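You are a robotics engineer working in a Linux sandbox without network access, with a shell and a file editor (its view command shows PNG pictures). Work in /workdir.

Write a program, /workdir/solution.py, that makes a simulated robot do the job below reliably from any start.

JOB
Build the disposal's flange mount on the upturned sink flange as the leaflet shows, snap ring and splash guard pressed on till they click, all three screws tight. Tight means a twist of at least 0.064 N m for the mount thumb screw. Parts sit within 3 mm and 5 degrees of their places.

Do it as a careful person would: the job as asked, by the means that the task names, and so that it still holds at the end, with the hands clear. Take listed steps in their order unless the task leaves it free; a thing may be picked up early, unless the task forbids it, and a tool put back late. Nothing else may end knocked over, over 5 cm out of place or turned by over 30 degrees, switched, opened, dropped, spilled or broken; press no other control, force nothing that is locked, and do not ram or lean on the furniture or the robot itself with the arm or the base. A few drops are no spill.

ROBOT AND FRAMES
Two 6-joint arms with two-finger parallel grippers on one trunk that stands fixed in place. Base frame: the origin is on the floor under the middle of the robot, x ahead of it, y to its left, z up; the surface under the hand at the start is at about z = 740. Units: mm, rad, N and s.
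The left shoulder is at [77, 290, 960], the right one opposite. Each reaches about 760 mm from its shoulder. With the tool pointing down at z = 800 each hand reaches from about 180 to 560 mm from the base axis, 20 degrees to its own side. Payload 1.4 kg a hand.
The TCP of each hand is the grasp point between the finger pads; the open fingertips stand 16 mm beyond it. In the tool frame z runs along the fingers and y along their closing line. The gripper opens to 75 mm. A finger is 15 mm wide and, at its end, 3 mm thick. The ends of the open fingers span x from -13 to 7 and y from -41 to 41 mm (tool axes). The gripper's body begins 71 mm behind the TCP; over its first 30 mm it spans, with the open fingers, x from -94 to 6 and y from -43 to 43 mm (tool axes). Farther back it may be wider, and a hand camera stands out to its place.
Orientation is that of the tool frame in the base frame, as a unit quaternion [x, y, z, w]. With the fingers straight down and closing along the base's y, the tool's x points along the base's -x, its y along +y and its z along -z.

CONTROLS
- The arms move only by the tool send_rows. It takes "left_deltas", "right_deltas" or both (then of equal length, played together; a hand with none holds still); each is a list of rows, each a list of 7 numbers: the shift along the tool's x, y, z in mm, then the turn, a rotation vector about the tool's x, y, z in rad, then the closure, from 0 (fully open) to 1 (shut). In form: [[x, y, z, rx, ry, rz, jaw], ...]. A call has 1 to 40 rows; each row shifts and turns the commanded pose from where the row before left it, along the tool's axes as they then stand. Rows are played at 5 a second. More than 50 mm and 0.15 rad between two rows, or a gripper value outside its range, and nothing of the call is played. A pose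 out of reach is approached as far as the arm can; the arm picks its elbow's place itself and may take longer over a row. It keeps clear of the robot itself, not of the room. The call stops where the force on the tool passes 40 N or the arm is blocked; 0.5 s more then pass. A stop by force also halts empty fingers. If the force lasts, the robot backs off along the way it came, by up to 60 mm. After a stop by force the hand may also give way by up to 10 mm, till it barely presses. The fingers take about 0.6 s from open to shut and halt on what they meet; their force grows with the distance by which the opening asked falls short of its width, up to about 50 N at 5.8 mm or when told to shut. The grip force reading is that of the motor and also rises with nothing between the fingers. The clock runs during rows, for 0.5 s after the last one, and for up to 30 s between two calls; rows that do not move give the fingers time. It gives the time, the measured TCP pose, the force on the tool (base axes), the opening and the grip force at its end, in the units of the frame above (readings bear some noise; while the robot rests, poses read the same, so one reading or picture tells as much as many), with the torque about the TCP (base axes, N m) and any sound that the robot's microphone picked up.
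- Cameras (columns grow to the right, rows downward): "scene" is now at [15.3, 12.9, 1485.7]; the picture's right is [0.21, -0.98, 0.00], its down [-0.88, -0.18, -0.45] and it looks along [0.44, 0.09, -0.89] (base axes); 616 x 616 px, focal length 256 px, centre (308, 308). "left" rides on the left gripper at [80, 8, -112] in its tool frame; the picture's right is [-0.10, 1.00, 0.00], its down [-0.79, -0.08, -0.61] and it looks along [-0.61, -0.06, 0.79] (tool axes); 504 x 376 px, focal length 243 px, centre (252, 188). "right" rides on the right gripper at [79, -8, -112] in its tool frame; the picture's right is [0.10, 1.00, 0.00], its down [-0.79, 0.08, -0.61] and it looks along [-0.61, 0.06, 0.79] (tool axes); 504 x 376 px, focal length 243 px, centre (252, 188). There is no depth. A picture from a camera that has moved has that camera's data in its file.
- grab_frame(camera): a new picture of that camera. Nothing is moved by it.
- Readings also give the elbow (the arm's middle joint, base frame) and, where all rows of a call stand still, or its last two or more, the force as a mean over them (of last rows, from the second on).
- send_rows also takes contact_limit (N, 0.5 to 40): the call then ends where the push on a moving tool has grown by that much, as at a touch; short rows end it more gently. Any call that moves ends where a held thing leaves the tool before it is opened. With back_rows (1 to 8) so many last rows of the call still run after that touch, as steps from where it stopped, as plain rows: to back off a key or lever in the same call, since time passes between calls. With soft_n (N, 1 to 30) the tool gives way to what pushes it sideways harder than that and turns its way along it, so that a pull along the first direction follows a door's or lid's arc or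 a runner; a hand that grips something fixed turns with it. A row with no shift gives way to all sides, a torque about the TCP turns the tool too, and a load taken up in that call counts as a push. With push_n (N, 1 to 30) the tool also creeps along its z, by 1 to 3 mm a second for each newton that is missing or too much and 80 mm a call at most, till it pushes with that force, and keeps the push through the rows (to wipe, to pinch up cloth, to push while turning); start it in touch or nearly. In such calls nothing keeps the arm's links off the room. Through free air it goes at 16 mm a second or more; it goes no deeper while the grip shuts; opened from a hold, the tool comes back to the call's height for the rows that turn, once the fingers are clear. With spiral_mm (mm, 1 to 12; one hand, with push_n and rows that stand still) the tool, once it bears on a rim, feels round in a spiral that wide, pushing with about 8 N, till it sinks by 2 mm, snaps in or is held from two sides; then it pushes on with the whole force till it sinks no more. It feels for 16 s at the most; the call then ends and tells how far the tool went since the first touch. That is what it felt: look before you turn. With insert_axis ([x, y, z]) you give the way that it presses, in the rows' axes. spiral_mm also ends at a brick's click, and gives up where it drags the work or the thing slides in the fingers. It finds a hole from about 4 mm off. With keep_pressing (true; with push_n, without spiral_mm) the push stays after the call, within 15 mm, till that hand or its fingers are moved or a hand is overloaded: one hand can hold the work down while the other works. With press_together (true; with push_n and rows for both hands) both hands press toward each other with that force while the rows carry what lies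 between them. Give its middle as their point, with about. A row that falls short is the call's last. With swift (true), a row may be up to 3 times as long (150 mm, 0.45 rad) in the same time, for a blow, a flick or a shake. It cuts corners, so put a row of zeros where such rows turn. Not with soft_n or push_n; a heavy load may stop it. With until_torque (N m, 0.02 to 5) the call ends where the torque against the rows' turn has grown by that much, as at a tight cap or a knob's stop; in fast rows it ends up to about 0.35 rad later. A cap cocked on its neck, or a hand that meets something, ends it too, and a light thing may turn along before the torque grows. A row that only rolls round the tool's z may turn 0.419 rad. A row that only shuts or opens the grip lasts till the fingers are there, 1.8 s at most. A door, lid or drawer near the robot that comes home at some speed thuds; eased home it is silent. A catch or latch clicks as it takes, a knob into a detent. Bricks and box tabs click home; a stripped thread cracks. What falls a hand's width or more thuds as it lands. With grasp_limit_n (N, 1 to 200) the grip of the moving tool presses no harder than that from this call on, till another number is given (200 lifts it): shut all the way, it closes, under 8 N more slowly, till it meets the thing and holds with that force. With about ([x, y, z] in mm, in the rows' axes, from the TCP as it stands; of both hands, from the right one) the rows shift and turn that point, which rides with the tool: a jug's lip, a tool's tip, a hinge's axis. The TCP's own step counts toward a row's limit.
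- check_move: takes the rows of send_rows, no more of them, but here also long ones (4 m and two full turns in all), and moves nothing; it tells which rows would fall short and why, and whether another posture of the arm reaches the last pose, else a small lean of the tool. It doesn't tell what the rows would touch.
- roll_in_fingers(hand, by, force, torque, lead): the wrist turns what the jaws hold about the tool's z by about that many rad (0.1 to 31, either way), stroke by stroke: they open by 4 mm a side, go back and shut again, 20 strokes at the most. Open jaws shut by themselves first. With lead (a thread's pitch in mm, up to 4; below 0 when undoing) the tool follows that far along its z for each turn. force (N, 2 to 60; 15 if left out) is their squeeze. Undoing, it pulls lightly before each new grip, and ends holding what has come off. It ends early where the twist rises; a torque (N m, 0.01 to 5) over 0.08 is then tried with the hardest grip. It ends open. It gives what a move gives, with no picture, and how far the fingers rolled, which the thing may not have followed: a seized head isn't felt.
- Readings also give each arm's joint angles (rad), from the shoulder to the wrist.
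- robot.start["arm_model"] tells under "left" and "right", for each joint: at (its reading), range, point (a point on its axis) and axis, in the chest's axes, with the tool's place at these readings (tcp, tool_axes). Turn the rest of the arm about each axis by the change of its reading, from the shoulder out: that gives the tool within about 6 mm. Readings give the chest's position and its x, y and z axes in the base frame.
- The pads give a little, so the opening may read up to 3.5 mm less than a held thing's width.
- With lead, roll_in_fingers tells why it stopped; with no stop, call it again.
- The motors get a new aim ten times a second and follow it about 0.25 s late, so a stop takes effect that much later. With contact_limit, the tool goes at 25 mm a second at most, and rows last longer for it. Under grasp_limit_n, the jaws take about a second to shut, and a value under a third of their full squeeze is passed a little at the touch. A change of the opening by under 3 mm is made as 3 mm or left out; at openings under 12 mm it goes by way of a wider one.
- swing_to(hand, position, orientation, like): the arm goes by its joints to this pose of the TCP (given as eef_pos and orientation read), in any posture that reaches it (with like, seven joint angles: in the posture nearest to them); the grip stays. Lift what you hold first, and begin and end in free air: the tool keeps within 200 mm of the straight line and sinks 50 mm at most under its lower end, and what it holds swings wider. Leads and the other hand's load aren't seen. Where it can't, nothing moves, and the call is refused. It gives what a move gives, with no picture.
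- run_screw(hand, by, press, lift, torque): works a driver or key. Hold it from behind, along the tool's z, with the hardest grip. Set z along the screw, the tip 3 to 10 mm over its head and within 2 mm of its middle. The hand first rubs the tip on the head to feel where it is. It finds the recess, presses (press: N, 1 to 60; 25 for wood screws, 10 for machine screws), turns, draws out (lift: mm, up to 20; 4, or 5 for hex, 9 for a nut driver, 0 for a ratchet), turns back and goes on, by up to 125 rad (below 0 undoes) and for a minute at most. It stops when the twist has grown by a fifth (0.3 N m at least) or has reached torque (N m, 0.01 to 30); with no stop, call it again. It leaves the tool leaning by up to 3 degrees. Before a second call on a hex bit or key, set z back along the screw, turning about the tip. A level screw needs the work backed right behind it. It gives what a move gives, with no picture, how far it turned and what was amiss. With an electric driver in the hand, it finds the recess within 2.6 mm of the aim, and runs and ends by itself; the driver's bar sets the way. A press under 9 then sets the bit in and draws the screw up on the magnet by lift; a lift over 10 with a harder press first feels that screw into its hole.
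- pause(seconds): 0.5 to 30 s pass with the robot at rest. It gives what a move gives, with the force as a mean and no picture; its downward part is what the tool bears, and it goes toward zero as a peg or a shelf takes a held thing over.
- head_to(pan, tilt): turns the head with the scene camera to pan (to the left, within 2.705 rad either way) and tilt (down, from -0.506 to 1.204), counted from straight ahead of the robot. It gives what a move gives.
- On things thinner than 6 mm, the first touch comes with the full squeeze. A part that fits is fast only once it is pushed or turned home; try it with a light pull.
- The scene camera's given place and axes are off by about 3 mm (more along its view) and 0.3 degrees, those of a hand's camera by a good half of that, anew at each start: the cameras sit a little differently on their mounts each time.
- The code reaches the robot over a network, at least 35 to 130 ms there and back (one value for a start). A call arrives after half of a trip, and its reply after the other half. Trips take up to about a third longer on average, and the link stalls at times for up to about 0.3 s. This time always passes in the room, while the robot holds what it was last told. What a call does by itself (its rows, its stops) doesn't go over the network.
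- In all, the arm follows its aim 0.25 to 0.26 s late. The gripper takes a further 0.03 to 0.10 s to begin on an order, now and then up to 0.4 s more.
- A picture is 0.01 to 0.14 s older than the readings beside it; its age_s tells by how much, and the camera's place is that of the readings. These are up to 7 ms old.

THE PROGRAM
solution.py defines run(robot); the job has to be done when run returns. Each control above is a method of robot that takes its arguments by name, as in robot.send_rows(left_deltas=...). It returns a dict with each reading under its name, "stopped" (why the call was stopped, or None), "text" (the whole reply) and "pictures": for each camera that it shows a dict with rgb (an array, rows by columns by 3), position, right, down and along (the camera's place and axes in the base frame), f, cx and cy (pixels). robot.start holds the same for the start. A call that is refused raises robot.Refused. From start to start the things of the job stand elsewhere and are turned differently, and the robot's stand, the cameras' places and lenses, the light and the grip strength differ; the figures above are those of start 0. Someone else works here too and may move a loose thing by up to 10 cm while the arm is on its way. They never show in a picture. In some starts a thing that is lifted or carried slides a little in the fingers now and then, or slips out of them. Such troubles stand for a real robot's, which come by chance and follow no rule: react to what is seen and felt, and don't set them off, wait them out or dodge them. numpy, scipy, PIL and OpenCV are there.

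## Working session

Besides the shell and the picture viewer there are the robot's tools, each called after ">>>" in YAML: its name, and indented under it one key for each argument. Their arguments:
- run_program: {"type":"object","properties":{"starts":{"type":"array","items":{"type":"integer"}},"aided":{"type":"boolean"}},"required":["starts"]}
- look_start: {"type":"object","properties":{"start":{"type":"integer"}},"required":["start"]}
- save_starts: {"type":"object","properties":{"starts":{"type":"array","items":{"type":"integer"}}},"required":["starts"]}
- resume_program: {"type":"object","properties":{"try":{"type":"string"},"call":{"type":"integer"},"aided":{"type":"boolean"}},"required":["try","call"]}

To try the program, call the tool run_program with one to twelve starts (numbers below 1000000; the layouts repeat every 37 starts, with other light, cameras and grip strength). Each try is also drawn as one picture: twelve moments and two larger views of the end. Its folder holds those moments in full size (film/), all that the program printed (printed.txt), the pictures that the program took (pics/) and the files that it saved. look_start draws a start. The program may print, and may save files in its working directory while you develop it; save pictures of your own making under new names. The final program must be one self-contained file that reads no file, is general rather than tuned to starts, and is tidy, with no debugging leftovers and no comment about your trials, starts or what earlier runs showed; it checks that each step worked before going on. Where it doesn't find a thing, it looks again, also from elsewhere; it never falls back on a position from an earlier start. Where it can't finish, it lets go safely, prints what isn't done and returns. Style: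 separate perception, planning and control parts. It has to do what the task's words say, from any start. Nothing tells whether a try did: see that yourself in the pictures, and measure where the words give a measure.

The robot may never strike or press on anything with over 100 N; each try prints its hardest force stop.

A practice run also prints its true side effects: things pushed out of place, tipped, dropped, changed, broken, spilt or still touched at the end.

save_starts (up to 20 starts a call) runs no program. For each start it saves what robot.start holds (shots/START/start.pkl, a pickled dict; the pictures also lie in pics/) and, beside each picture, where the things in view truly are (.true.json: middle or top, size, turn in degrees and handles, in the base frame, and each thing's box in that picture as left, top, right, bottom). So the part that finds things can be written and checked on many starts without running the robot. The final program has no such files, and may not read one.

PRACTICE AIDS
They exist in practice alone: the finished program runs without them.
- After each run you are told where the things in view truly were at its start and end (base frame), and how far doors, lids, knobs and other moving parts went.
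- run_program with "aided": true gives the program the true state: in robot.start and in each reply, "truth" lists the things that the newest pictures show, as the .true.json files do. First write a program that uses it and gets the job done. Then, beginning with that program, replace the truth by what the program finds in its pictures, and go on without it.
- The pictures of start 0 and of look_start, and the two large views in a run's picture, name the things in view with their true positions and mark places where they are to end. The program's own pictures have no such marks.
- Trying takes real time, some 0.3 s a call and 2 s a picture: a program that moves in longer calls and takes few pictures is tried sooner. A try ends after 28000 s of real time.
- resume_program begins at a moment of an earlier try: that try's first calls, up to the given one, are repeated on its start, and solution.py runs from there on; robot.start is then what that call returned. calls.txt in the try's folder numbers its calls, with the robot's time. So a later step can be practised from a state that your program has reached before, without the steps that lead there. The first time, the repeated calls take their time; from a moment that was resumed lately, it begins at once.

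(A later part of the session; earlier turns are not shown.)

```bash
cd /workdir; cut -c1-220 runs/038_start0/out.txt | sed -n '/CHECKPOINT put in screw 1/,$p' | grep -v "  board sup\|settle" | head -70
```

```text
 354 CHECKPOINT put in screw 1 t=541
 354    pull [0. 0. 0.]
 357    [t=549 send_rows {}] ["right hand out of reach, approached as far as the arm can: row 7 (row 7: the arm would meet the robot's body; short by 6.0 mm and 0.017 rad)"]
 358 TROUBLE the right hand was stopped on its way travel
 364    pull [0. 0. 0.]
 367       found thumb screw sup 0.90 merit 0.90 [309.9 -278.0 749.2 | yaw 0.0 tilt -0.5,0.3] TRUE (240 -270 748 y-93 t0) (290 -272 748 y-93 t0) (339 -275 748 y-93 t0)
 367    plan right 0.1 [-0.0 -0.4 55.7 | yaw 90.0 tilt -0.0,-9.9]
 372       refit thumb screw sup 0.79 first 0.79 share 1.00 [311.2 -276.4 746.4 | yaw -0.0 tilt -0.4,0.1] TRUE (240 -270 748 y-93 t0) (290 -272 748 y-93 t0) (339 -275 748 y-93 t0)
 374       refit thumb screw sup 0.77 first 0.77 share 1.00 [310.7 -276.8 747.7 | yaw -0.0 tilt -0.2,-0.2] TRUE (240 -270 748 y-93 t0) (290 -272 748 y-93 t0) (339 -275 748 y-93 t0)
 379       refit thumb screw sup 0.89 first 0.89 share 1.00 [310.7 -277.5 748.4 | yaw -0.0 tilt 0.2,-0.8] TRUE (240 -270 748 y-93 t0) (290 -272 748 y-93 t0) (339 -275 748 y-93 t0)
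 379    before grip miss [-0.49  0.72  0.77]
 380    gripped 18.5
 383       held thumb screw open 18.5 sup 0.79 slid [-1.17  0.49  0.64 -0.12 -0.55  0.01] 
 383    goal [0.0 56.7 0.0 | yaw -150.0 tilt 0.0,0.0] 0.0
 387       held thumb screw open 18.5 sup 0.73 slid [ 2.34 -0.06 -4.88 -0.61 -0.37  0.03] TRUE (0 55 84 y117 t2)
 388       mounted mounting ring sup 0.70 share 0.35 [0.4 0.2 40.0 | yaw -120.5 tilt 0.6,1.0] TRUE (1 0 40 y120 t0)
 395       held thumb screw open 18.5 sup 0.78 slid [-0.63 -0.16  2.41  1.41  0.42 -0.03] TRUE (3 53 56 y117 t2)
 395    over [0.2 1.3 58.4 | yaw -0.3 tilt -1.5,0.5] f [ 0.2 -0.7  0.3]
 402       held thumb screw open 18.5 sup 0.74 slid [-0.13 -0.02  0.29  0.16  0.06 -0.  ] TRUE (2 54 58 y117 t2)
 402    over [0.4 0.1 60.8 | yaw 0.1 tilt -0.3,0.3] f [ 0.4 -0.5  0.6]
 404       held thumb screw open 18.5 sup 0.79 slid [ 0.49 -0.07 -0.76 -0.46 -0.03  0.01] TRUE (2 54 56 y117 t2)
 404    over [0.1 -0.6 58.6 | yaw 0.1 tilt 0.2,0.2] f [1.2 1.7 8.1]
 408       held thumb screw open 18.5 sup 0.74 slid [-0.31  0.08  0.42  0.28 -0.03 -0.  ] TRUE (2 54 58 y117 t2)
 408    over [0.2 0.2 60.4 | yaw 0.1 tilt -0.4,-0.0] f [ 0.  -1.   0.3]
 410       held thumb screw open 18.5 sup 0.77 slid [ 0.14 -0.11 -0.33 -0.38 -0.09  0.01] TRUE (3 54 56 y117 t1)
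 410    over [-0.3 0.0 58.5 | yaw 0.2 tilt -0.0,-0.2] f [1.6 2.  8.7]
 418       held thumb screw open 18.5 sup 0.79 slid [-0.01  0.08  0.06  0.23  0.04 -0.  ] TRUE (3 54 58 y117 t2)
 418    over [-0.5 -0.0 60.5 | yaw 0.0 tilt -0.0,0.3] f [0.5 0.1 0.1]
 420       held thumb screw open 18.5 sup 0.78 slid [ 0.21 -0.   -0.11 -0.28  0.2   0.01] TRUE (3 54 56 y117 t2)
 420    over [-0.9 0.2 58.5 | yaw 0.1 tilt 0.5,-0.1] f [1.4 0.9 7.6]
 424       held thumb screw open 18.5 sup 0.77 slid [-0.17 -0.05 -0.03  0.19 -0.28 -0.01] TRUE (3 53 58 y117 t1)
 424    over [-0.5 0.6 60.9 | yaw -0.1 tilt -0.2,-0.3] f [-0.2 -0.9  0.1]
 426       held thumb screw open 18.5 sup 0.81 slid [-0.2   0.14  0.41 -0.36  0.12  0.01] TRUE (4 53 56 y118 t1)
 426    over [-0.9 1.2 58.2 | yaw 0.5 tilt 0.5,-0.5] f [1.4 1.8 8.3]
 427 TROUBLE the thumb screw would not go on put_on
 431    goal [0.9 56.9 0.0 | yaw -165.5 tilt 0.0,0.0] 0.0
 435       held thumb screw open 18.5 sup 0.77 slid [-0.03 -0.05 -0.29 -0.01 -0.28 -0.  ] TRUE (4 56 80 y102 t2)
 436       mounted mounting ring sup 0.70 share 0.35 [0.6 0.5 40.1 | yaw -120.2 tilt 0.3,0.9] TRUE (1 -0 40 y119 t0)
 439       held thumb screw open 18.5 sup 0.78 slid [ 0.56 -0.06 -0.36  0.1   0.55 -0.  ] TRUE (1 53 58 y101 t2)
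 439    over [1.2 -0.2 60.2 | yaw 0.0 tilt 0.2,0.4] f [0.4 0.1 0.2]
 448       held thumb screw open 18.5 sup 0.80 slid [-0.12 -0.04  0.58  0.45  0.33 -0.01] TRUE (2 52 58 y101 t1)
 448    over [0.2 1.0 59.7 | yaw 0.0 tilt -0.3,-0.0] f [-0.4  0.4  0.1]
 451       held thumb screw open 18.5 sup 0.78 slid [ 0.09 -0.03 -0.45 -0.23 -0.27  0.01] TRUE (3 53 58 y101 t2)
 451    over [-0.5 -0.0 61.3 | yaw 0.0 tilt 0.5,-0.3] f [ 0.3 -0.3  0.6]
 453       held thumb screw open 18.5 sup 0.79 slid [-0.05 -0.   -0.04  0.04 -0.15 -0.  ] TRUE (3 53 56 y102 t1)
 453    over [-0.8 0.1 58.3 | yaw 0.1 tilt 0.2,-0.6] f [-1.3 -2.4  5. ]
 465       held thumb screw open 18.5 sup 0.79 slid [-0.25  0.06  0.19 -0.05 -0.12  0.  ] TRUE (1 53 56 y101 t2)
 465    over [1.0 -0.1 58.3 | yaw -0.2 tilt 0.3,-0.1] f [-1.3 -2.1  0.2]
 468       held thumb screw open 18.5 sup 0.79 slid [ 0.12 -0.01  0.12  0.04  0.21 -0.  ] TRUE (2 53 58 y101 t2)
 468    over [-0.3 0.4 60.3 | yaw 0.1 tilt 0.1,0.0] f [0.7 0.6 0.4]
 470       held thumb screw open 18.5 sup 0.79 slid [ 0.13 -0.08 -0.22  0.06  0.01 -0.  ] TRUE (3 53 56 y101 t2)
 470    over [-0.7 0.5 58.2 | yaw 0.1 tilt 0.3,-0.2] f [-1.7 -0.1  7.3]
 474       held thumb screw open 18.5 sup 0.82 slid [-0.1   0.11 -0.05 -0.26 -0.14  0.01] TRUE (2 53 56 y101 t2)
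 474    over [-0.0 -0.1 59.7 | yaw -0.3 tilt 0.3,0.2] f [ 0.2 -1.   1.5]
 476       held thumb screw open 18.5 sup 0.81 slid [-0.12  0.01  0.2   0.16 -0.04 -0.  ] TRUE (3 53 56 y102 t2)
 476    over [-0.4 0.3 58.2 | yaw 0.3 tilt 0.0,-0.1] f [0.5 0.6 7.7]
 480       held thumb screw open 18.5 sup 0.75 slid [ 0.46 -0.06 -0.22  0.04  0.42 -0.  ] TRUE (2 53 58 y101 t2)
 480    over [0.2 -0.4 61.2 | yaw 0.0 tilt -0.1,0.3] f [-0.1 -0.3  0.1]
 482       held thumb screw open 18.5 sup 0.79 slid [-0.08  0.03 -0.12 -0.1  -0.18  0.  ] TRUE (2 53 56 y101 t2)
 482    over [-0.0 -0.3 58.4 | yaw 0.0 tilt 0.0,0.0] f [1.7 0.7 6.7]
 483 TROUBLE the thumb screw would not go on put_on
 487    goal [0.9 57.2 0.0 | yaw -165.2 tilt 0.0,0.0] 0.0
 491       held thumb screw open 18.5 sup 0.77 slid [-0.32  0.07  0.1  -0.29 -0.47  0.01] TRUE (2 55 78 y102 t2)
 492       mounted mounting ring sup 0.64 share 0.34 [0.8 0.6 40.1 | yaw -120.3 tilt 0.2,0.9] TRUE (1 -0 40 y119 t0)
 495       held thumb screw open 18.5 sup 0.81 slid [-0.06 -0.09  0.06  0.28  0.11 -0.01] TRUE (2 54 58 y101 t2)
 495    over [-0.0 -0.4 60.8 | yaw 0.0 tilt -0.3,0.3] f [ 0.1 -0.4  0.6]
 497       held thumb screw open 18.5 sup 0.79 slid [ 0.4  -0.07 -0.4   0.18  0.14 -0.01] TRUE (3 53 56 y101 t2)
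 497    over [-0.4 -0.5 58.6 | yaw -0.0 tilt -0.0,-0.0] f [1.4 1.3 8.6]
 509       held thumb screw open 18.5 sup 0.80 slid [-0.03  0.01  0.06 -0.08  0.02  0.  ] TRUE (3 53 56 y101 t2)
 509    over [-0.2 0.5 58.7 | yaw -0.1 tilt 0.0,0.1] f [-0.7 -1.8  2.4]
```

```bash
cd /workdir; cut -c1-220 runs/038_start5/out.txt | sed -n '/CHECKPOINT put in screw 1/,$p' | grep -v "  board sup\|settle" | head -130
```

```text
 522 CHECKPOINT put in screw 1 t=744
 522    pull [0. 0. 0.]
 529       found thumb screw sup 0.94 merit 0.94 [365.6 -373.7 748.4 | yaw -0.0 tilt -0.7,0.3] TRUE (356 -373 748 y-95 t0) (405 -377 748 y-95 t0)
 529    plan right 0.0 [0.0 -1.0 55.5 | yaw -90.0 tilt -0.0,0.0]
 534       refit thumb screw sup 0.88 first 0.88 share 1.00 [366.7 -375.7 746.3 | yaw 0.0 tilt -0.4,0.6] TRUE (356 -373 748 y-95 t0) (405 -377 748 y-95 t0) (455 -381 748 y-95 t0)
 536       refit thumb screw sup 0.90 first 0.90 share 1.00 [366.5 -375.0 747.8 | yaw 0.0 tilt -0.1,0.8] TRUE (356 -373 748 y-95 t0) (405 -377 748 y-95 t0) (455 -381 748 y-95 t0)
 541       refit thumb screw sup 0.88 first 0.88 share 1.00 [366.3 -374.6 748.7 | yaw 0.0 tilt -0.2,1.3] TRUE (356 -373 748 y-95 t0) (405 -377 748 y-95 t0) (455 -381 748 y-95 t0)
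 541    before grip miss [-0.66  0.33  0.86]
 542    gripped 18.3
 545       held thumb screw open 18.3 sup 0.88 slid [-0.32  0.94 -0.07 -1.28  0.1  -0.  ] 
 545    goal [49.1 -28.4 0.0 | yaw 105.0 tilt 0.0,0.0] 0.0
 549       held thumb screw open 18.3 sup 0.83 slid [-0.7  -0.13  1.6   0.55  0.22 -0.  ] TRUE (49 -31 84 y9 t1)
 550       mounted mounting ring sup 0.77 share 0.31 [-0.2 -0.7 40.6 | yaw 120.9 tilt 0.6,-0.5] TRUE (-0 -0 40 y0 t0)
 555       held thumb screw open 18.3 sup 0.84 slid [ 0.57 -0.21 -0.44  0.    0.25  0.  ] TRUE (50 -28 60 y9 t1)
 555    over [-0.4 -0.2 61.1 | yaw 0.0 tilt -0.2,-0.3] f [ 0.  -0.1 -0.3]
 557       held thumb screw open 18.3 sup 0.78 slid [ 0.79 -0.03 -2.16 -0.21 -0.44  0.  ] TRUE (50 -28 48 y9 t0)
 557    over [-0.8 0.8 49.9 | yaw 0.2 tilt -0.1,0.6] f [-1.4 -1.2  0.6]
 559       held thumb screw open 18.3 sup 0.79 slid [ 0.54 -0.36  0.74  0.65  0.91 -0.  ] TRUE (50 -28 48 y9 t0)
 559    over [-1.2 1.4 49.3 | yaw 0.5 tilt 0.5,-0.7] f [ 0.1 -0.7  1.9]
 563       mounted thumb screw sup 0.70 share 0.83 [49.5 -28.6 47.4 | yaw 105.0 tilt 0.1,0.0] TRUE (50 -28 48 y9 t0)
 563 CHECKPOINT tighten screw 1 t=791
 563    stroke right 0 27
 567       mounted mounting ring sup 0.80 share 0.27 [-0.2 -0.5 40.3 | yaw 120.4 tilt 1.3,0.0] TRUE (-0 -0 40 y0 t0)
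 567       mounted thumb screw sup 0.81 share 0.82 [50.1 -28.7 46.9 | yaw 104.5 tilt 0.3,0.5] TRUE (50 -28 48 y9 t0)
 574       mounted mounting ring sup 0.75 share 0.25 [-0.3 -0.4 40.3 | yaw 120.5 tilt 1.0,0.3] TRUE (-0 -0 40 y0 t0)
 574       mounted thumb screw sup 0.84 share 0.83 [49.9 -28.4 46.6 | yaw 104.6 tilt 0.2,0.4] TRUE (50 -28 48 y9 t0)
 576    stroke 0 h 46.6 miss [-0.39  1.09 -0.04] fix [0. 0. 0.] open 18.8 18.8 turned 207 stalls 0 end [-1.93  0.68 -3.18] f [0.9 0.9 0.2]
 579       mounted mounting ring sup 0.83 share 0.32 [-0.8 0.7 40.3 | yaw 115.5 tilt 0.5,0.4] TRUE (-1 2 40 y-5 t0)
 579       mounted thumb screw sup 0.84 share 0.81 [46.7 -31.7 45.5 | yaw 99.6 tilt -0.3,-0.0] TRUE (46 -32 46 y162 t0)
 587    stroke 1 h 45.5 miss [ 2.81 -2.05 -5.08] fix [-2.25  1.64  4.07] open 18.8 18.6 turned 207 stalls 0 end [-3.13  2.49 -2.87] f [2.  0.8 0. ]
 590       mounted mounting ring sup 0.87 share 0.23 [-0.8 1.1 39.9 | yaw 110.7 tilt 0.5,0.2] TRUE (-1 2 40 y-10 t0)
 590       mounted thumb screw sup 0.85 share 0.81 [43.6 -35.2 44.8 | yaw 94.7 tilt 0.0,0.2] TRUE (43 -35 46 y-43 t0)
 592    stroke 2 h 44.8 miss [ 2.07 -1.18 -0.8 ] fix [-3.9   2.59  4.71] open 18.6 18.6 turned 206 stalls 0 end [-4.42  4.13 -1.63] f [0.9 0.9 0.6]
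 595       mounted mounting ring sup 0.87 share 0.29 [-1.2 0.8 40.1 | yaw 104.9 tilt 0.9,0.6] TRUE (-1 2 40 y-15 t0)
 595       mounted thumb screw sup 0.86 share 0.81 [39.2 -39.4 44.0 | yaw 89.0 tilt 0.2,-0.3] TRUE (39 -40 46 y113 t0)
 601    stroke 3 h 44.0 miss [ 2.64 -1.83  0.87] fix [-6.01  4.06  4.01] open 18.6 18.6 turned 207 stalls 0 end [-3.26  3.07 -1.36] f [1.7 1.  1.4]
 604       mounted mounting ring sup 0.78 share 0.33 [-1.5 0.4 40.0 | yaw 100.2 tilt 0.9,0.5] TRUE (-1 1 40 y-20 t0)
 604       mounted thumb screw sup 0.87 share 0.80 [35.8 -43.1 43.7 | yaw 84.3 tilt 0.0,0.1] TRUE (35 -43 46 y-94 t0)
 606    stroke 4 h 43.7 miss [-0.1   0.99 -0.18] fix [-5.93  3.27  4.16] open 18.6 18.6 turned 207 stalls 0 end [-2.37  1.71 -1.68] f [1.6 0.3 1.6]
 609       mounted mounting ring sup 0.77 share 0.33 [-1.5 0.1 40.1 | yaw 96.3 tilt 1.1,0.5] TRUE (-2 1 40 y-24 t0)
 609       mounted thumb screw sup 0.85 share 0.80 [32.8 -45.7 43.3 | yaw 80.4 tilt 0.1,0.1] TRUE (32 -46 44 y57 t0)
 611    stroke 5 h 43.3 miss [-0.98  1.56 -0.36] fix [-5.15  2.02  4.44] open 18.6 18.6 turned 207 stalls 0 end [-2.76  2.09 -1.38] f [1.7 0.  1.5]
 614       mounted mounting ring sup 0.47 share 0.28 [-1.3 0.4 39.9 | yaw 98.3 tilt 0.9,0.5] TRUE (-2 0 40 y-32 t0)
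 614       mounted thumb screw sup 0.45 share 0.80 [33.9 -43.8 43.2 | yaw 82.4 tilt -0.2,-0.3] TRUE (25 -50 44 y-153 t0)
 620    stroke 6 h 43.3 miss [-6.27  6.74 -0.9 ] fix [-0.13 -3.37  5.17] open 18.6 18.6 turned 207 stalls 0 end [-4.13  8.33 -3.43] f [0.6 0.4 0.2]
 623       mounted mounting ring sup 0.54 share 0.25 [0.2 0.6 39.9 | yaw 101.2 tilt 1.3,0.5] TRUE (1 -0 40 y-29 t0)
 623       mounted thumb screw sup 0.43 share 0.80 [37.7 -42.2 43.6 | yaw 85.3 tilt -0.3,-0.1] TRUE (30 -49 44 y-3 t0)
 629    stroke 7 h 43.3 miss [-2.45  3.7  -0.06] fix [ 1.83 -6.33  5.22] open 18.6 18.6 turned 206 stalls 0 end [-3.79 10.63 -4.14] f [-0.2  1.  -0.7]
 632       mounted mounting ring sup 0.87 share 0.33 [0.7 0.2 40.3 | yaw 98.3 tilt 0.9,0.5] TRUE (0 -0 40 y-22 t0)
 632       mounted thumb screw sup 0.85 share 0.81 [36.3 -44.6 42.0 | yaw 82.4 tilt 0.3,0.3] TRUE (35 -45 42 y159 t0)
 640    stroke 8 h 42.0 miss [ 5.97 -6.46  1.39] fix [-2.94 -1.16  4.11] open 18.8 18.8 turned 207 stalls 0 end [-0.92  3.33 -2.62] f [0.2 0.5 1.5]
 643       mounted mounting ring sup 0.79 share 0.30 [-0.9 0.6 40.2 | yaw 96.4 tilt 0.4,0.7] TRUE (-1 -0 40 y-24 t0)
 643       mounted thumb screw sup 0.88 share 0.81 [33.3 -44.9 41.3 | yaw 80.5 tilt 0.0,-0.1] TRUE (32 -46 42 y-47 t0)
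 645    stroke 9 h 41.5 miss [ 0.37 -0.34 -2.04] fix [-3.24 -0.89  5.75] open 18.6 18.6 turned 207 stalls 0 end [-1.07  2.14 -3.04] f [ 0.5 -0.2  0. ]
 648       mounted mounting ring sup 0.81 share 0.27 [-1.0 0.7 39.9 | yaw 92.8 tilt 0.5,0.5] TRUE (-1 0 40 y-27 t0)
 648       mounted thumb screw sup 0.83 share 0.80 [30.3 -47.2 40.5 | yaw 76.9 tilt 0.1,0.1] TRUE (30 -48 42 y107 t0)
 650    [t=992 send_rows {'until_torque': 0.1}] ['stopped in row 21 (right hand): the torque grew by the amount asked; the commanded pose is now the measured one']
 651    stroke 10 h 41.5 miss [ 1.88 -0.63 -0.47] fix [-4.74 -0.38  6.12] open 18.6 18.6 turned 139 stalls 1 end [-6.61  6.36 -1.45] f [ 0.5  0.3 -0.1]
 654       mounted mounting ring sup 0.53 share 0.22 [0.1 -0.4 39.8 | yaw 93.3 tilt 1.6,0.1] TRUE (2 -1 40 y-37 t0)
 654       mounted thumb screw sup 0.38 share 0.69 [31.0 -47.3 41.5 | yaw 77.3 tilt -1.1,-0.4] TRUE (23 -54 42 y-26 t0)
 662    [t=1007 send_rows {'until_torque': 0.1}] ['stopped in row 3 (right hand): the torque grew by the amount asked; the commanded pose is now the measured one']
 663    stroke 11 h 41.5 miss [-5.15  0.2   4.48] fix [-0.63 -0.55  2.54] open 18.8 18.8 turned 11 stalls 2 end [-2.47  4.7  -2.25] f [-1.4 -0.3  0.6]
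 666       mounted mounting ring sup 0.46 share 0.29 [-0.8 0.5 39.9 | yaw 94.1 tilt 1.2,0.3] TRUE (0 -0 40 y-44 t0)
 666       mounted thumb screw sup 0.46 share 0.82 [30.7 -46.1 41.3 | yaw 78.2 tilt -0.6,-0.1] TRUE (16 -55 42 y-33 t0)
 666 CHECKPOINT put in screw 2 t=1010
 666    pull [0. 0. 0.]
 673       found thumb screw sup 0.91 merit 0.91 [415.7 -378.0 748.2 | yaw -0.0 tilt -0.9,0.0] TRUE (366 -72 782 y-115 t0) (405 -377 748 y-95 t0) (455 -381 748 y-95 t0)
 673    plan right 0.1 [-0.0 0.4 55.7 | yaw -90.0 tilt -0.0,9.9]
 678       refit thumb screw sup 0.88 first 0.88 share 1.00 [416.6 -379.1 747.3 | yaw 0.0 tilt -0.4,0.7] TRUE (366 -72 782 y-115 t0) (405 -377 748 y-95 t0) (455 -381 748 y-95 t0)
 680       refit thumb screw sup 0.88 first 0.88 share 1.00 [416.4 -378.8 748.3 | yaw 0.0 tilt -0.2,1.2] TRUE (366 -72 782 y-115 t0) (405 -377 748 y-95 t0) (455 -381 748 y-95 t0)
 685       refit thumb screw sup 0.85 first 0.85 share 1.00 [416.4 -378.7 748.5 | yaw 0.0 tilt -0.2,1.6] TRUE (366 -72 782 y-115 t0) (405 -377 748 y-95 t0) (455 -381 748 y-95 t0)
 685    before grip miss [0.06 0.22 1.04]
 686    gripped 18.3
 689       held thumb screw open 18.3 sup 0.84 slid [-1.    1.08 -0.07 -1.3  -0.05  0.05] TRUE (16 -55 42 y-33 t0)
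 689    goal [-57.3 -3.6 0.0 | yaw -175.9 tilt 0.0,0.0] 0.0
 693       held thumb screw open 18.3 sup 0.67 slid [-0.08 -0.39  0.49 -1.34  1.51  0.1 ] TRUE (16 -55 42 y-33 t0) (-56 -6 80 y88 t2)
 694       mounted mounting ring sup 0.54 share 0.35 [-0.6 0.5 40.1 | yaw 93.5 tilt 0.7,-0.2] TRUE (0 -0 40 y-44 t0)
 705       held thumb screw open 18.3 sup 0.65 slid [-0.17  0.07  0.18  0.64 -0.32 -0.05] TRUE (16 -55 42 y-33 t0) (-57 -3 62 y87 t3)
 705    over [-0.3 -0.1 60.7 | yaw 0.0 tilt 1.1,-0.2] f [0.4 0.  0.7]
 707       held thumb screw open 18.3 sup 0.72 slid [ 0.6   1.15 -0.49 -1.8   0.37  0.1 ] TRUE (16 -55 42 y-33 t0) (-57 -6 44 y88 t2)
 707    over [1.1 3.3 44.7 | yaw 0.7 tilt -1.1,-0.8] f [ 2.4  1.8 -0.2]
 711       held thumb screw open 18.3 sup 0.84 slid [ 0.07 -1.39 -0.48  3.06 -1.46 -0.14] TRUE (16 -55 42 y-33 t0) (-57 -3 62 y87 t3)
 711    over [-1.6 0.3 61.4 | yaw -0.5 tilt 3.0,1.4] f [0.2 0.2 1.4]
 714       held thumb screw open 18.3 sup 0.73 slid [ 0.24  0.06 -0.58 -0.21 -0.11  0.01] TRUE (16 -55 42 y-33 t0) (-57 -2 60 y87 t1)
 714    over [-0.3 0.5 60.1 | yaw 0.2 tilt -0.1,0.1] f [ 0.   0.1 -0.6]
 716       held thumb screw open 18.3 sup 0.76 slid [ 2.99 -0.38 -2.18  0.78  2.2  -0.04] TRUE (16 -55 42 y-33 t0) (-58 -2 48 y87 t1)
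 716    over [1.0 3.7 50.5 | yaw 0.1 tilt 0.6,-2.1] f [ 1.2 -0.5  0. ]
 728       held thumb screw open 18.3 sup 0.80 slid [-0.22 -0.04  0.58 -0.12  0.1   0.  ] TRUE (16 -55 42 y-33 t0) (-56 -0 58 y87 t1)
 728    over [-1.6 0.4 58.9 | yaw -0.0 tilt -0.1,-0.4] f [ 0.1 -0.2 -0.6]
 739       held thumb screw open 18.3 sup 0.67 slid [-2.95  0.43  1.47 -0.79 -2.72  0.03] TRUE (16 -55 42 y-33 t0) (-57 -2 58 y87 t1)
 739    over [0.5 -1.1 58.6 | yaw -0.0 tilt -0.5,2.7] f [ 0.4 -0.8  0.7]
 750       held thumb screw open 18.3 sup 0.77 slid [ 0.1  -0.35  0.83  1.04  1.15 -0.05] TRUE (16 -55 42 y-33 t0) (-56 -3 58 y87 t2)
 750    over [-1.5 1.6 58.0 | yaw -0.3 tilt 1.4,-1.4] f [ 0.1 -1.6 -0.1]
 761       held thumb screw open 18.3 sup 0.70 slid [ 0.19  0.09 -1.19 -0.84 -0.99  0.04] TRUE (16 -55 42 y-33 t0) (-58 -3 60 y87 t0)
 761    over [0.9 1.3 60.8 | yaw 0.1 tilt -0.8,0.9] f [-0.5 -0.9  0.5]
 772       held thumb screw open 18.3 sup 0.69 slid [-0.06  0.13  0.14 -0.1   0.02  0.  ] TRUE (16 -55 42 y-33 t0) (-58 -2 60 y86 t2)
 772    over [0.7 0.0 60.4 | yaw 0.0 tilt -0.0,-0.1] f [ 2.1  1.  -0.2]
 774       held thumb screw open 18.3 sup 0.77 slid [ 1.67 -0.32 -0.72  0.77  1.88 -0.04] TRUE (16 -55 42 y-33 t0) (-58 -2 46 y86 t2)
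 774    over [0.8 2.1 48.1 | yaw -0.0 tilt 0.8,-2.0] f [-1.1 -1.8  0.1]
 776       held thumb screw open 18.3 sup 0.75 slid [ 0.72  0.05 -0.61  0.02  0.31 -0.  ] TRUE (16 -55 42 y-33 t0) (-57 -2 40 y86 t1)
 776    over [-0.6 2.7 42.2 | yaw -0.0 tilt 0.5,-1.2] f [ 3.1  2.4 -0.5]
 780       mounted thumb screw sup 0.28 share 0.86 [-57.7 -2.9 48.9 | yaw -175.9 tilt -0.0,1.0] TRUE (17 -55 42 y-33 t0) (-50 -24 26 y66 t69)
 780 TROUBLE the thumb screw does not sit in its place <lambda>
 787       mounted thumb screw sup 0.31 share 0.84 [-57.3 -3.0 48.0 | yaw -175.9 tilt -0.8,-0.7] TRUE (17 -55 42 y-33 t0) (-50 -24 26 y66 t69)
 787 TROUBLE the thumb screw does not sit in its place <lambda>
 792       mounted thumb screw sup 0.23 share 0.82 [-57.1 -3.1 46.5 | yaw -175.9 tilt 0.4,-0.3] TRUE (17 -55 42 y-33 t0) (-50 -24 26 y66 t69)
 792 TROUBLE the thumb screw does not sit in its place <lambda>
 797       mounted thumb screw sup 0.25 share 0.81 [-57.2 -3.2 46.2 | yaw -175.9 tilt 0.3,-0.3] TRUE (17 -55 42 y-33 t0) (-50 -24 26 y66 t69)
 797 TROUBLE the thumb screw does not sit in its place <lambda>
 798 END t=1166
```

```bash
cd /workdir; cut -c1-200 runs/038_start1/out.txt | sed -n '/CHECKPOINT put on the fiber/,$p' | grep -v "settle\|refit" | head -150
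```

```text
  44 CHECKPOINT put on the fiber gasket t=93
  44    pull [-28.19  10.26  -0.  ]
  49       board sup 0.90 merit 0.87 [490.6 79.2 740.6 | yaw -18.7 tilt -0.2,0.0] TRUE (487 87 740 y-18 t0)
  51    neck 5.0
  62    pulled [-27.57   9.86   0.46]
  66       board sup 0.89 merit 0.88 [468.1 90.1 740.7 | yaw -16.6 tilt -0.0,0.0] TRUE (464 98 740 y-16 t0)
  73       found fiber gasket sup 0.85 merit 0.85 [431.3 433.4 753.0 | yaw 0.0 tilt 0.4,1.1] TRUE (425 441 752 y65 t1)
  73       profile 64 peak 0.64 rival 0.00
  73    plan left 1.4490658503988658 [74.3 0.4 21.2 | yaw -90.0 tilt -0.0,9.9]
  83    before grip miss [ 0.24 -1.11 -1.07]
  84    gripped 2.0
  87       held fiber gasket open 2.0 sup 0.66 slid [-0.77 -0.39 -1.38 -1.01  0.24 -1.12] 
  87    goal [0.0 0.0 0.0 | yaw 60.0 tilt 0.0,0.0] 1.3490658503988657
  91       held fiber gasket open 2.0 sup 0.66 slid [-0.26 -0.2   0.34 -0.24 -0.59 -0.04] TRUE (1 -2 100 y60 t0)
  91       board sup 0.85 merit 0.70 [467.6 89.2 740.5 | yaw -16.9 tilt -0.1,0.5] TRUE (464 98 740 y-16 t0)
 102       held fiber gasket open 2.0 sup 0.62 slid [ 0.24  0.33 -0.03  0.05  0.8   0.01] TRUE (0 0 79 y60 t1)
 102       board sup 0.81 merit 0.64 [467.5 88.9 739.9 | yaw -17.2 tilt 0.1,0.3] TRUE (464 98 740 y-16 t0)
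 102    over [1.5 1.2 80.7 | yaw 0.6 tilt -0.0,-0.3] f [-0.2  0.8  0.7]
 111       held fiber gasket open 2.0 sup 0.63 slid [ 0.03  0.02  0.19  0.28 -0.01  0.24] TRUE (2 -1 77 y59 t1)
 111       board sup 0.82 merit 0.64 [467.4 88.9 739.6 | yaw -17.2 tilt 0.0,0.2] TRUE (464 98 740 y-16 t0)
 111    over [0.6 -0.6 78.4 | yaw -0.3 tilt 0.1,0.1] f [0.2 1.2 1.4]
 113       held fiber gasket open 2.0 sup 0.88 slid [ 0.07 -0.34  0.57  0.54 -0.14  0.5 ] TRUE (0 -0 63 y59 t1)
 113       board sup 0.85 merit 0.75 [467.4 89.4 739.9 | yaw -17.4 tilt 0.1,0.2] TRUE (464 98 740 y-16 t0)
 113    over [-0.0 0.5 63.4 | yaw -0.5 tilt 0.5,0.2] f [0.  0.  1.2]
 115       held fiber gasket open 2.0 sup 0.91 slid [-0.26 -0.39 -0.15 -0.44  0.21 -0.2 ] TRUE (-1 -1 35 y60 t0)
 115       board sup 0.86 merit 0.75 [467.6 89.1 739.6 | yaw -17.4 tilt -0.0,0.1] TRUE (464 98 740 y-16 t0)
 115    over [-0.3 0.4 36.0 | yaw 0.2 tilt 0.0,-0.2] f [-0.6  0.8  0. ]
 119       board sup 0.88 merit 0.88 [468.2 89.2 740.1 | yaw -16.8 tilt 0.0,0.3] TRUE (464 98 740 y-16 t0)
 119       mounted fiber gasket sup 0.86 share 0.44 [-0.2 -0.3 34.3 | yaw 59.8 tilt 0.3,-0.8] TRUE (0 -0 34 y60 t0)
 119 CHECKPOINT turn the fiber gasket t=190
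 126       board sup 0.90 merit 0.90 [468.3 90.0 740.4 | yaw -16.6 tilt 0.0,-0.1] TRUE (464 98 740 y-16 t0)
 126       profile 61 peak 0.53 rival 0.00
 126    turn fiber gasket [-0.3 -0.5 34.0 | yaw 59.7 tilt 0.0,0.0] noted [0.0 0.0 34.0 | yaw 60.0 tilt 0.0,0.0] TRUE (0 -0 34 y60 t0)
 131       board sup 0.90 merit 0.83 [467.9 88.3 739.3 | yaw -16.8 tilt -0.1,0.2] TRUE (464 98 740 y-16 t0)
 134       board sup 0.91 merit 0.71 [468.1 89.9 740.2 | yaw -16.7 tilt -0.4,-0.0] TRUE (464 98 740 y-16 t0)
 140       board sup 0.90 merit 0.90 [468.2 90.0 740.3 | yaw -16.6 tilt 0.1,-0.1] TRUE (464 98 740 y-16 t0)
 140       profile 268 peak 0.00 rival 0.00
 142       board sup 0.81 merit 0.81 [469.1 90.7 740.8 | yaw -16.3 tilt -0.3,-0.6] TRUE (464 98 740 y-16 t0)
 142       profile 357 peak 0.43 rival 0.00
 142    turn fiber gasket [-0.5 -0.5 34.0 | yaw -1.7 tilt 0.0,0.0] noted [-0.6 -0.0 34.0 | yaw 0.0 tilt 0.0,0.0] TRUE (-0 -1 34 y-1 t0)
 142 CHECKPOINT put on the backup ring t=221
 142    pull [-9.85 -1.74 -0.  ]
 147       board sup 0.92 merit 0.88 [467.6 86.9 740.8 | yaw -16.9 tilt -0.0,0.1] TRUE (464 98 740 y-16 t0)
 149    neck 5.0
 155    pulled [-7.81 -0.96  0.79]
 159       board sup 0.93 merit 0.90 [464.6 86.1 740.9 | yaw -17.9 tilt -0.1,0.1] TRUE (461 97 740 y-17 t0)
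 166       found backup ring sup 0.93 merit 0.93 [598.6 351.3 744.0 | yaw 0.0 tilt 0.3,-0.2] TRUE (593 361 744 y-93 t0)
 166    plan left 0.2299999999999882 [-64.6 -16.3 20.5 | yaw 105.0 tilt 0.0,-0.0]
 178    before grip miss [-0.06  0.26  0.08]
 179    gripped 2.0
 182       held backup ring open 2.0 sup 0.92 slid [-7.48  0.91 -0.25 -0.22  0.16 -0.49] 
 182    goal [0.0 0.0 0.0 | yaw -60.0 tilt 0.0,0.0] 0.03556871284221852
 186       held backup ring open 2.0 sup 0.94 slid [-0.05 -0.01  0.21 -0.19  0.   -0.  ] TRUE (-3 -2 100 y-148 t1)
 186       board sup 0.86 merit 0.72 [465.5 86.7 739.6 | yaw -17.9 tilt -0.2,0.4] TRUE (461 97 740 y-17 t0)
 197       held backup ring open 2.0 sup 0.91 slid [ 0.01  0.14 -0.16 -0.04  0.09 -0.01] TRUE (-1 -1 77 y-148 t0)
 197       board sup 0.89 merit 0.79 [465.4 87.9 739.7 | yaw -18.0 tilt 0.3,0.2] TRUE (461 97 740 y-17 t0)
 197    over [-0.4 -1.7 77.6 | yaw 0.1 tilt -0.2,-0.2] f [ 0.4 -0.2 -0.9]
 208       held backup ring open 2.0 sup 0.92 slid [-0.02 -0.09  0.17  0.03 -0.04  0.01] TRUE (1 1 79 y-148 t0)
 208       board sup 0.88 merit 0.74 [465.2 88.3 739.7 | yaw -18.1 tilt 0.6,0.1] TRUE (461 97 740 y-17 t0)
 208    over [-1.3 0.1 78.9 | yaw 0.1 tilt 0.2,-0.2] f [-0.7  0.8 -0.5]
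 219       held backup ring open 2.0 sup 0.93 slid [-0.07 -0.22  0.27  0.07 -0.12  0.01] TRUE (2 1 79 y-148 t1)
 219       board sup 0.86 merit 0.71 [465.4 88.2 740.4 | yaw -18.0 tilt 0.6,0.2] TRUE (461 97 740 y-17 t0)
 219    over [0.3 0.9 78.4 | yaw -0.2 tilt -0.2,-0.2] f [ 1.4 -0.6 -1.8]
 222       held backup ring open 2.0 sup 0.93 slid [ 0.01  0.08 -0.08 -0.01  0.04 -0.01] TRUE (1 -1 79 y-148 t1)
 222       board sup 0.86 merit 0.70 [465.5 87.9 740.0 | yaw -18.1 tilt 0.5,0.2] TRUE (461 97 740 y-17 t0)
 222    over [0.3 0.2 79.4 | yaw 0.0 tilt 0.0,-0.2] f [-0.3  0.  -1.3]
 224       held backup ring open 2.0 sup 0.93 slid [ 0.15  0.43 -0.57 -0.13  0.16 -0.02] TRUE (0 -1 65 y-148 t1)
 224       board sup 0.87 merit 0.78 [465.5 88.0 740.1 | yaw -18.1 tilt 0.2,0.1] TRUE (461 97 740 y-17 t0)
 224    over [-0.4 -1.2 65.8 | yaw 0.0 tilt 0.3,0.7] f [-0.1 -0.6 -1.3]
 226       held backup ring open 2.0 sup 0.86 slid [ 0.01 -0.36  0.93  0.34  0.58  0.01] TRUE (0 0 38 y-148 t0)
 226       board sup 0.80 merit 0.69 [466.4 87.2 739.4 | yaw -17.6 tilt -0.1,0.6] TRUE (461 97 740 y-17 t0)
 226    over [-1.0 -1.5 37.7 | yaw -0.5 tilt 0.3,0.5] f [ 0.2  0.2 -1.2]
 230       board sup 0.89 merit 0.89 [465.6 88.6 739.5 | yaw -17.7 tilt -0.1,0.2] TRUE (461 97 740 y-17 t0)
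 230       mounted backup ring sup 0.81 share 0.53 [-1.6 -0.0 37.9 | yaw -60.0 tilt 0.2,0.2] TRUE (0 0 37 y-148 t0)
 230 CHECKPOINT put on the mounting ring t=332
 230    pull [0. 0. 0.]
 234       found mounting ring sup 0.85 merit 0.84 [612.9 -194.0 743.7 | yaw -0.0 tilt -0.1,0.2] TRUE (613 -181 744 y-85 t0)
 234       profile 34 peak 0.97 rival 0.00
 234    plan right 1.0140106803563445 [-46.6 1.9 23.3 | yaw -90.0 tilt 0.0,19.6]
 246    before grip miss [-0.15  0.35 -0.99]
 247    gripped 6.2
 250       held mounting ring open 6.2 sup 0.68 slid [-3.15  0.1  -0.66  0.11  0.19  3.76] 
 250    goal [0.0 0.0 0.0 | yaw 120.0 tilt 0.0,0.0] 0.3147521450592117
 254       held mounting ring open 6.2 sup 0.69 slid [ 0.49 -1.43 -2.11  0.88  0.34 -0.53] TRUE (-3 -3 98 y0 t2)
 254       board sup 0.86 merit 0.74 [465.0 88.4 740.2 | yaw -16.9 tilt -0.2,0.1] TRUE (461 97 740 y-17 t0)
 265       held mounting ring open 6.2 sup 0.72 slid [-1.03  1.49  1.65 -0.74 -1.28  0.15] TRUE (2 -1 74 y1 t1)
 265       board sup 0.82 merit 0.64 [464.5 88.5 741.7 | yaw -17.1 tilt 0.4,0.1] TRUE (461 97 740 y-17 t0)
 265    over [-0.9 0.3 73.0 | yaw 0.5 tilt -0.2,1.4] f [-0.9  0.2 -2.3]
 276       held mounting ring open 6.2 sup 0.71 slid [-0.36  0.18  0.37 -0.04 -1.1   0.13] TRUE (1 -1 72 y1 t0)
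 276       board sup 0.67 merit 0.51 [466.2 89.4 741.3 | yaw -16.8 tilt -1.2,-1.4] TRUE (461 97 740 y-17 t0)
 276    over [-0.5 0.3 72.9 | yaw -0.3 tilt 1.0,-1.3] f [ 3.   1.6 -1.7]
 278       held mounting ring open 6.2 sup 0.70 slid [-0.06  0.    0.11  0.17 -0.07 -0.03] TRUE (-1 -0 68 y1 t1)
 278       board None TRUE (461 97 740 y-17 t0)
 278 TROUBLE the sink flange is not in view lower
 282    goal [0.0 0.0 0.0 | yaw 120.0 tilt 0.0,0.0] 0.23839643813229722
 286       held mounting ring open 6.2 sup 0.69 slid [ 0.93 -1.35 -1.66  0.51  0.58 -0.18] TRUE (2 -3 100 y0 t1)
 286       board sup 0.87 merit 0.74 [464.3 86.4 738.8 | yaw -16.9 tilt 0.1,0.2] TRUE (461 97 740 y-17 t0)
 297       held mounting ring open 6.2 sup 0.72 slid [-0.8   1.2   1.84 -0.18 -0.48  0.1 ] TRUE (0 -0 74 y1 t0)
 297       board sup 0.79 merit 0.61 [464.9 88.8 741.6 | yaw -17.0 tilt 0.1,-0.3] TRUE (461 97 740 y-17 t0)
 297    over [-0.1 0.3 73.6 | yaw 0.1 tilt 0.2,0.5] f [-1.  -1.7 -2. ]
 299       held mounting ring open 6.2 sup 0.71 slid [-0.05  0.04  0.1   0.01 -0.06  0.02] TRUE (-0 1 71 y0 t0)
 299       board sup 0.69 merit 0.53 [463.9 90.9 740.0 | yaw -16.7 tilt -0.7,-1.2] TRUE (461 97 740 y-17 t0)
 299    over [1.1 -0.5 72.0 | yaw -0.2 tilt 0.7,-0.7] f [-2.  -2.2 -1.6]
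 311       held mounting ring open 6.2 sup 0.70 slid [-0.56  0.13 -0.03 -0.17 -2.14  0.06] TRUE (-3 -3 73 y1 t2)
 311       board sup 0.77 merit 0.56 [464.9 89.2 741.9 | yaw -17.1 tilt -0.0,-0.3] TRUE (461 97 740 y-17 t0)
 311    over [-0.7 4.1 72.0 | yaw 0.5 tilt -0.6,2.5] f [ 0.6 -0.2 -0.5]
 322       held mounting ring open 6.2 sup 0.71 slid [-0.84  0.13 -0.46 -0.66 -3.83  0.06] TRUE (-3 -4 74 y0 t2)
 322       board sup 0.83 merit 0.57 [465.8 89.8 742.5 | yaw -16.9 tilt -0.3,-0.7] TRUE (461 97 740 y-17 t0)
 322    over [-2.0 4.2 73.1 | yaw -0.0 tilt 0.2,2.3] f [ 3.9  3.3 -0.5]
 326    goal [0.0 0.0 0.0 | yaw 0.0 tilt 0.0,0.0] inf
 343 TROUBLE the mounting ring cannot be put on as it is held carry
 353       board sup 0.92 merit 0.92 [466.7 88.7 739.4 | yaw -17.8 tilt 0.1,-0.1] TRUE (461 97 740 y-17 t0)
 353    pull [0. 0. 0.]
 358       found mounting ring sup 0.85 merit 0.83 [609.0 -194.7 744.6 | yaw 0.0 tilt -0.1,0.3] TRUE (608 -182 744 y-85 t0)
 358       profile 35 peak 1.02 rival -0.00
 358    plan right 1.0363242685077414 [-46.6 1.9 23.3 | yaw -90.0 tilt 0.0,19.6]
 370    before grip miss [ 0.46 -0.19  1.21]
 371    gripped 6.7
 374       held mounting ring open 6.7 sup 0.66 slid [-3.26 -0.56 -1.29  0.38 -0.05  3.43] 
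 374    goal [0.0 0.0 0.0 | yaw 120.0 tilt 0.0,0.0] 0.19507337553316778
 378       held mounting ring open 6.4 sup 0.65 slid [ 0.34 -1.02 -1.55  0.71  0.4  -0.45] TRUE (-4 -5 94 y0 t2)
 378       board sup 0.80 merit 0.68 [465.3 88.6 740.5 | yaw -17.1 tilt -0.3,0.1] TRUE (461 97 740 y-17 t0)
 389       held mounting ring open 6.7 sup 0.67 slid [-0.61  0.52  0.48 -0.23 -0.82  0.32] TRUE (-1 -0 71 y0 t1)
 389       board None TRUE (461 97 740 y-17 t0)
 389 TROUBLE the sink flange is not in view lower
 412 END t=594
```

```bash
cd /workdir; python3 dev/vm.py 3 f 038_start1 265 276 278 299 322 389; grep settle runs/038_start1/out.txt | sed -n '28,62p' | cut -c1-150
```

```text
 221       settle 0 miss [ 0.26 -0.53  0.44] f [-0.3  0.  -1.3] sag [ -2.44  -0.22 -12.    -1.25 -12.    -1.72]
 243       settle 0 miss [-1.96 -0.46 -0.99] f [-0.1 -0.4  1. ] sag [ 0.08  1.47 -5.77 -0.26  0.09  0.22]
 245       settle 1 miss [0.21 0.14 1.36] f [0.3 0.  0.9] sag [ 0.51  1.59 -3.49 -2.91  1.56 -0.24]
 256       settle 0 miss [-1.88 -3.14 -5.27] f [ 1.1  0.4 -1.8] sag [ 0.34 -5.81 -1.63 -6.17 -3.43 -1.95]
 258       settle 1 miss [-2.79 -3.49 -3.49] f [-1.2 -1.2 -0.8] sag [  0.47  -8.01  -1.37 -12.    -4.51  -0.53]
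 260       settle 2 miss [-1.35 -2.96 -1.67] f [-0.3  0.2 -0.7] sag [  0.97  -8.42  -1.78 -12.    -5.22   0.4 ]
 262       settle 3 miss [-2.49 -2.53 -4.06] f [ 0.4  0.5 -1.4] sag [  0.53  -8.46  -5.86 -12.    -6.82   0.53]
 264       settle 4 miss [-0.74 -2.7  -2.79] f [-0.9  0.2 -2.3] sag [  1.16 -10.66  -4.33 -12.    -7.36   2.24]
 267       settle 0 miss [-1.17 -0.3  -5.82] f [ 2.8  2.  -2.1] sag [  0.06 -12.     1.44 -12.    -8.5   -1.51]
 269       settle 1 miss [-1.02 -1.92 -5.33] f [ 3.1  1.  -1.3] sag [  0.46 -10.56  -9.88  -5.13  -9.02  -2.37]
 271       settle 2 miss [-2.18 -1.1  -4.7 ] f [ 3.9  3.7 -2.1] sag [ -0.65 -12.    -5.97  -9.38 -10.98  -1.67]
 273       settle 3 miss [-1.75 -1.25 -5.91] f [ 0.6 -0.2 -2.4] sag [ -0.63 -12.    -3.34 -12.   -10.41  -1.68]
 275       settle 4 miss [-0.97 -1.77 -5.88] f [ 3.   1.6 -1.7] sag [  0.   -12.    -9.53  -7.67  -9.47  -0.23]
 288       settle 0 miss [-1.61 -1.13  0.8 ] f [-0.3 -0.5 -1.6] sag [  0.34 -10.67  -8.87 -12.    -7.74  -0.43]
 290       settle 1 miss [-0.54 -0.72 -0.17] f [ 0.5 -0.3 -1.7] sag [  0.8  -10.08 -10.18 -12.    -6.69   0.67]
 292       settle 2 miss [-0.96 -0.69 -1.08] f [ 1.3  0.7 -1.6] sag [  0.61  -8.51 -12.    -9.76  -6.86   1.93]
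 294       settle 3 miss [ 0.93 -0.45  2.4 ] f [-1.3 -0.5 -2.5] sag [  1.07  -7.54 -10.85 -10.82  -7.17   2.59]
 296       settle 4 miss [-0.55  0.1  -0.6 ] f [-1.  -1.7 -2. ] sag [  0.75  -5.93 -12.    -8.19  -7.38   2.31]
 302       settle 0 miss [-1.87 -1.33  0.26] f [ 0.6 -0.1 -1.5] sag [  0.43  -1.3  -12.    -9.8   -7.3    3.36]
 304       settle 1 miss [-1.09 -1.5  -3.75] f [-1.5 -1.  -1.7] sag [  0.31  -2.54 -12.    -9.38  -8.71   1.57]
 306       settle 2 miss [ 0.3  -1.42 -6.2 ] f [ 0.3 -1.4 -0.7] sag [  0.75  -1.85 -12.    -1.33  -9.63   0.15]
 308       settle 3 miss [-3.67 -3.11 -3.81] f [-2.3 -1.6 -0.5] sag [  0.51  -2.36 -12.    -4.11  -9.94   1.71]
 310       settle 4 miss [-2.37 -2.33 -4.75] f [ 0.6 -0.2 -0.5] sag [  0.22  -2.28 -12.    -2.71 -10.96   2.1 ]
 313       settle 0 miss [-1.47 -1.12 -7.  ] f [ 3.4  1.5 -1.5] sag [  0.73   2.29 -12.    12.    -8.91   0.1 ]
 315       settle 1 miss [-3.1  -2.07 -6.72] f [3.4 3.7 0.2] sag [  0.88   0.57 -12.    12.    -7.22   0.35]
 317       settle 2 miss [-2.96 -2.4  -6.56] f [ 1.3  0.6 -1.5] sag [ 0.59 -4.34 -9.78  7.79 -7.72  0.34]
 319       settle 3 miss [-2.13 -1.94 -6.63] f [ 3.8  2.6 -1.1] sag [  0.78  -4.87 -12.    10.68  -7.18   0.09]
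 321       settle 4 miss [-3.68 -3.22 -5.52] f [ 3.9  3.3 -0.5] sag [  0.52  -8.86 -10.05   4.81  -7.88   0.  ]
 322 TROUBLE the right hand cannot reach [475.  43. 844.] settle
 331       settle 0 miss [-2.5  -0.63  1.33] f [-0.4 -0.8 -1.9] sag [  1.28 -10.68  -2.58 -10.15  -6.51   0.46]
 333       settle 1 miss [-1.89  0.62 -4.02] f [-0.9 -0.3 -2. ] sag [  0.86 -11.34  -8.27  -6.76  -5.37   0.05]
 335       settle 2 miss [-1.51 -0.06 -1.72] f [-1.2 -0.3 -1.8] sag [  1.06 -10.23 -12.    -4.53  -4.21   1.22]
 337       settle 3 miss [-2.2  -0.05 -1.4 ] f [-1.2  0.6 -2.2] sag [  0.83  -8.7  -12.    -3.17  -4.18   1.95]
 339       settle 4 miss [-2.7  -1.14 -1.99] f [ 0.1  0.6 -1.5] sag [  1.25  -5.2  -12.     0.96  -4.16   2.44]
 367       settle 0 miss [ 0.15 -0.75  2.1 ] f [ 0.1 -0.3  0.9] sag [ 2.47  5.06 -3.21  1.11  4.39  4.96]
```

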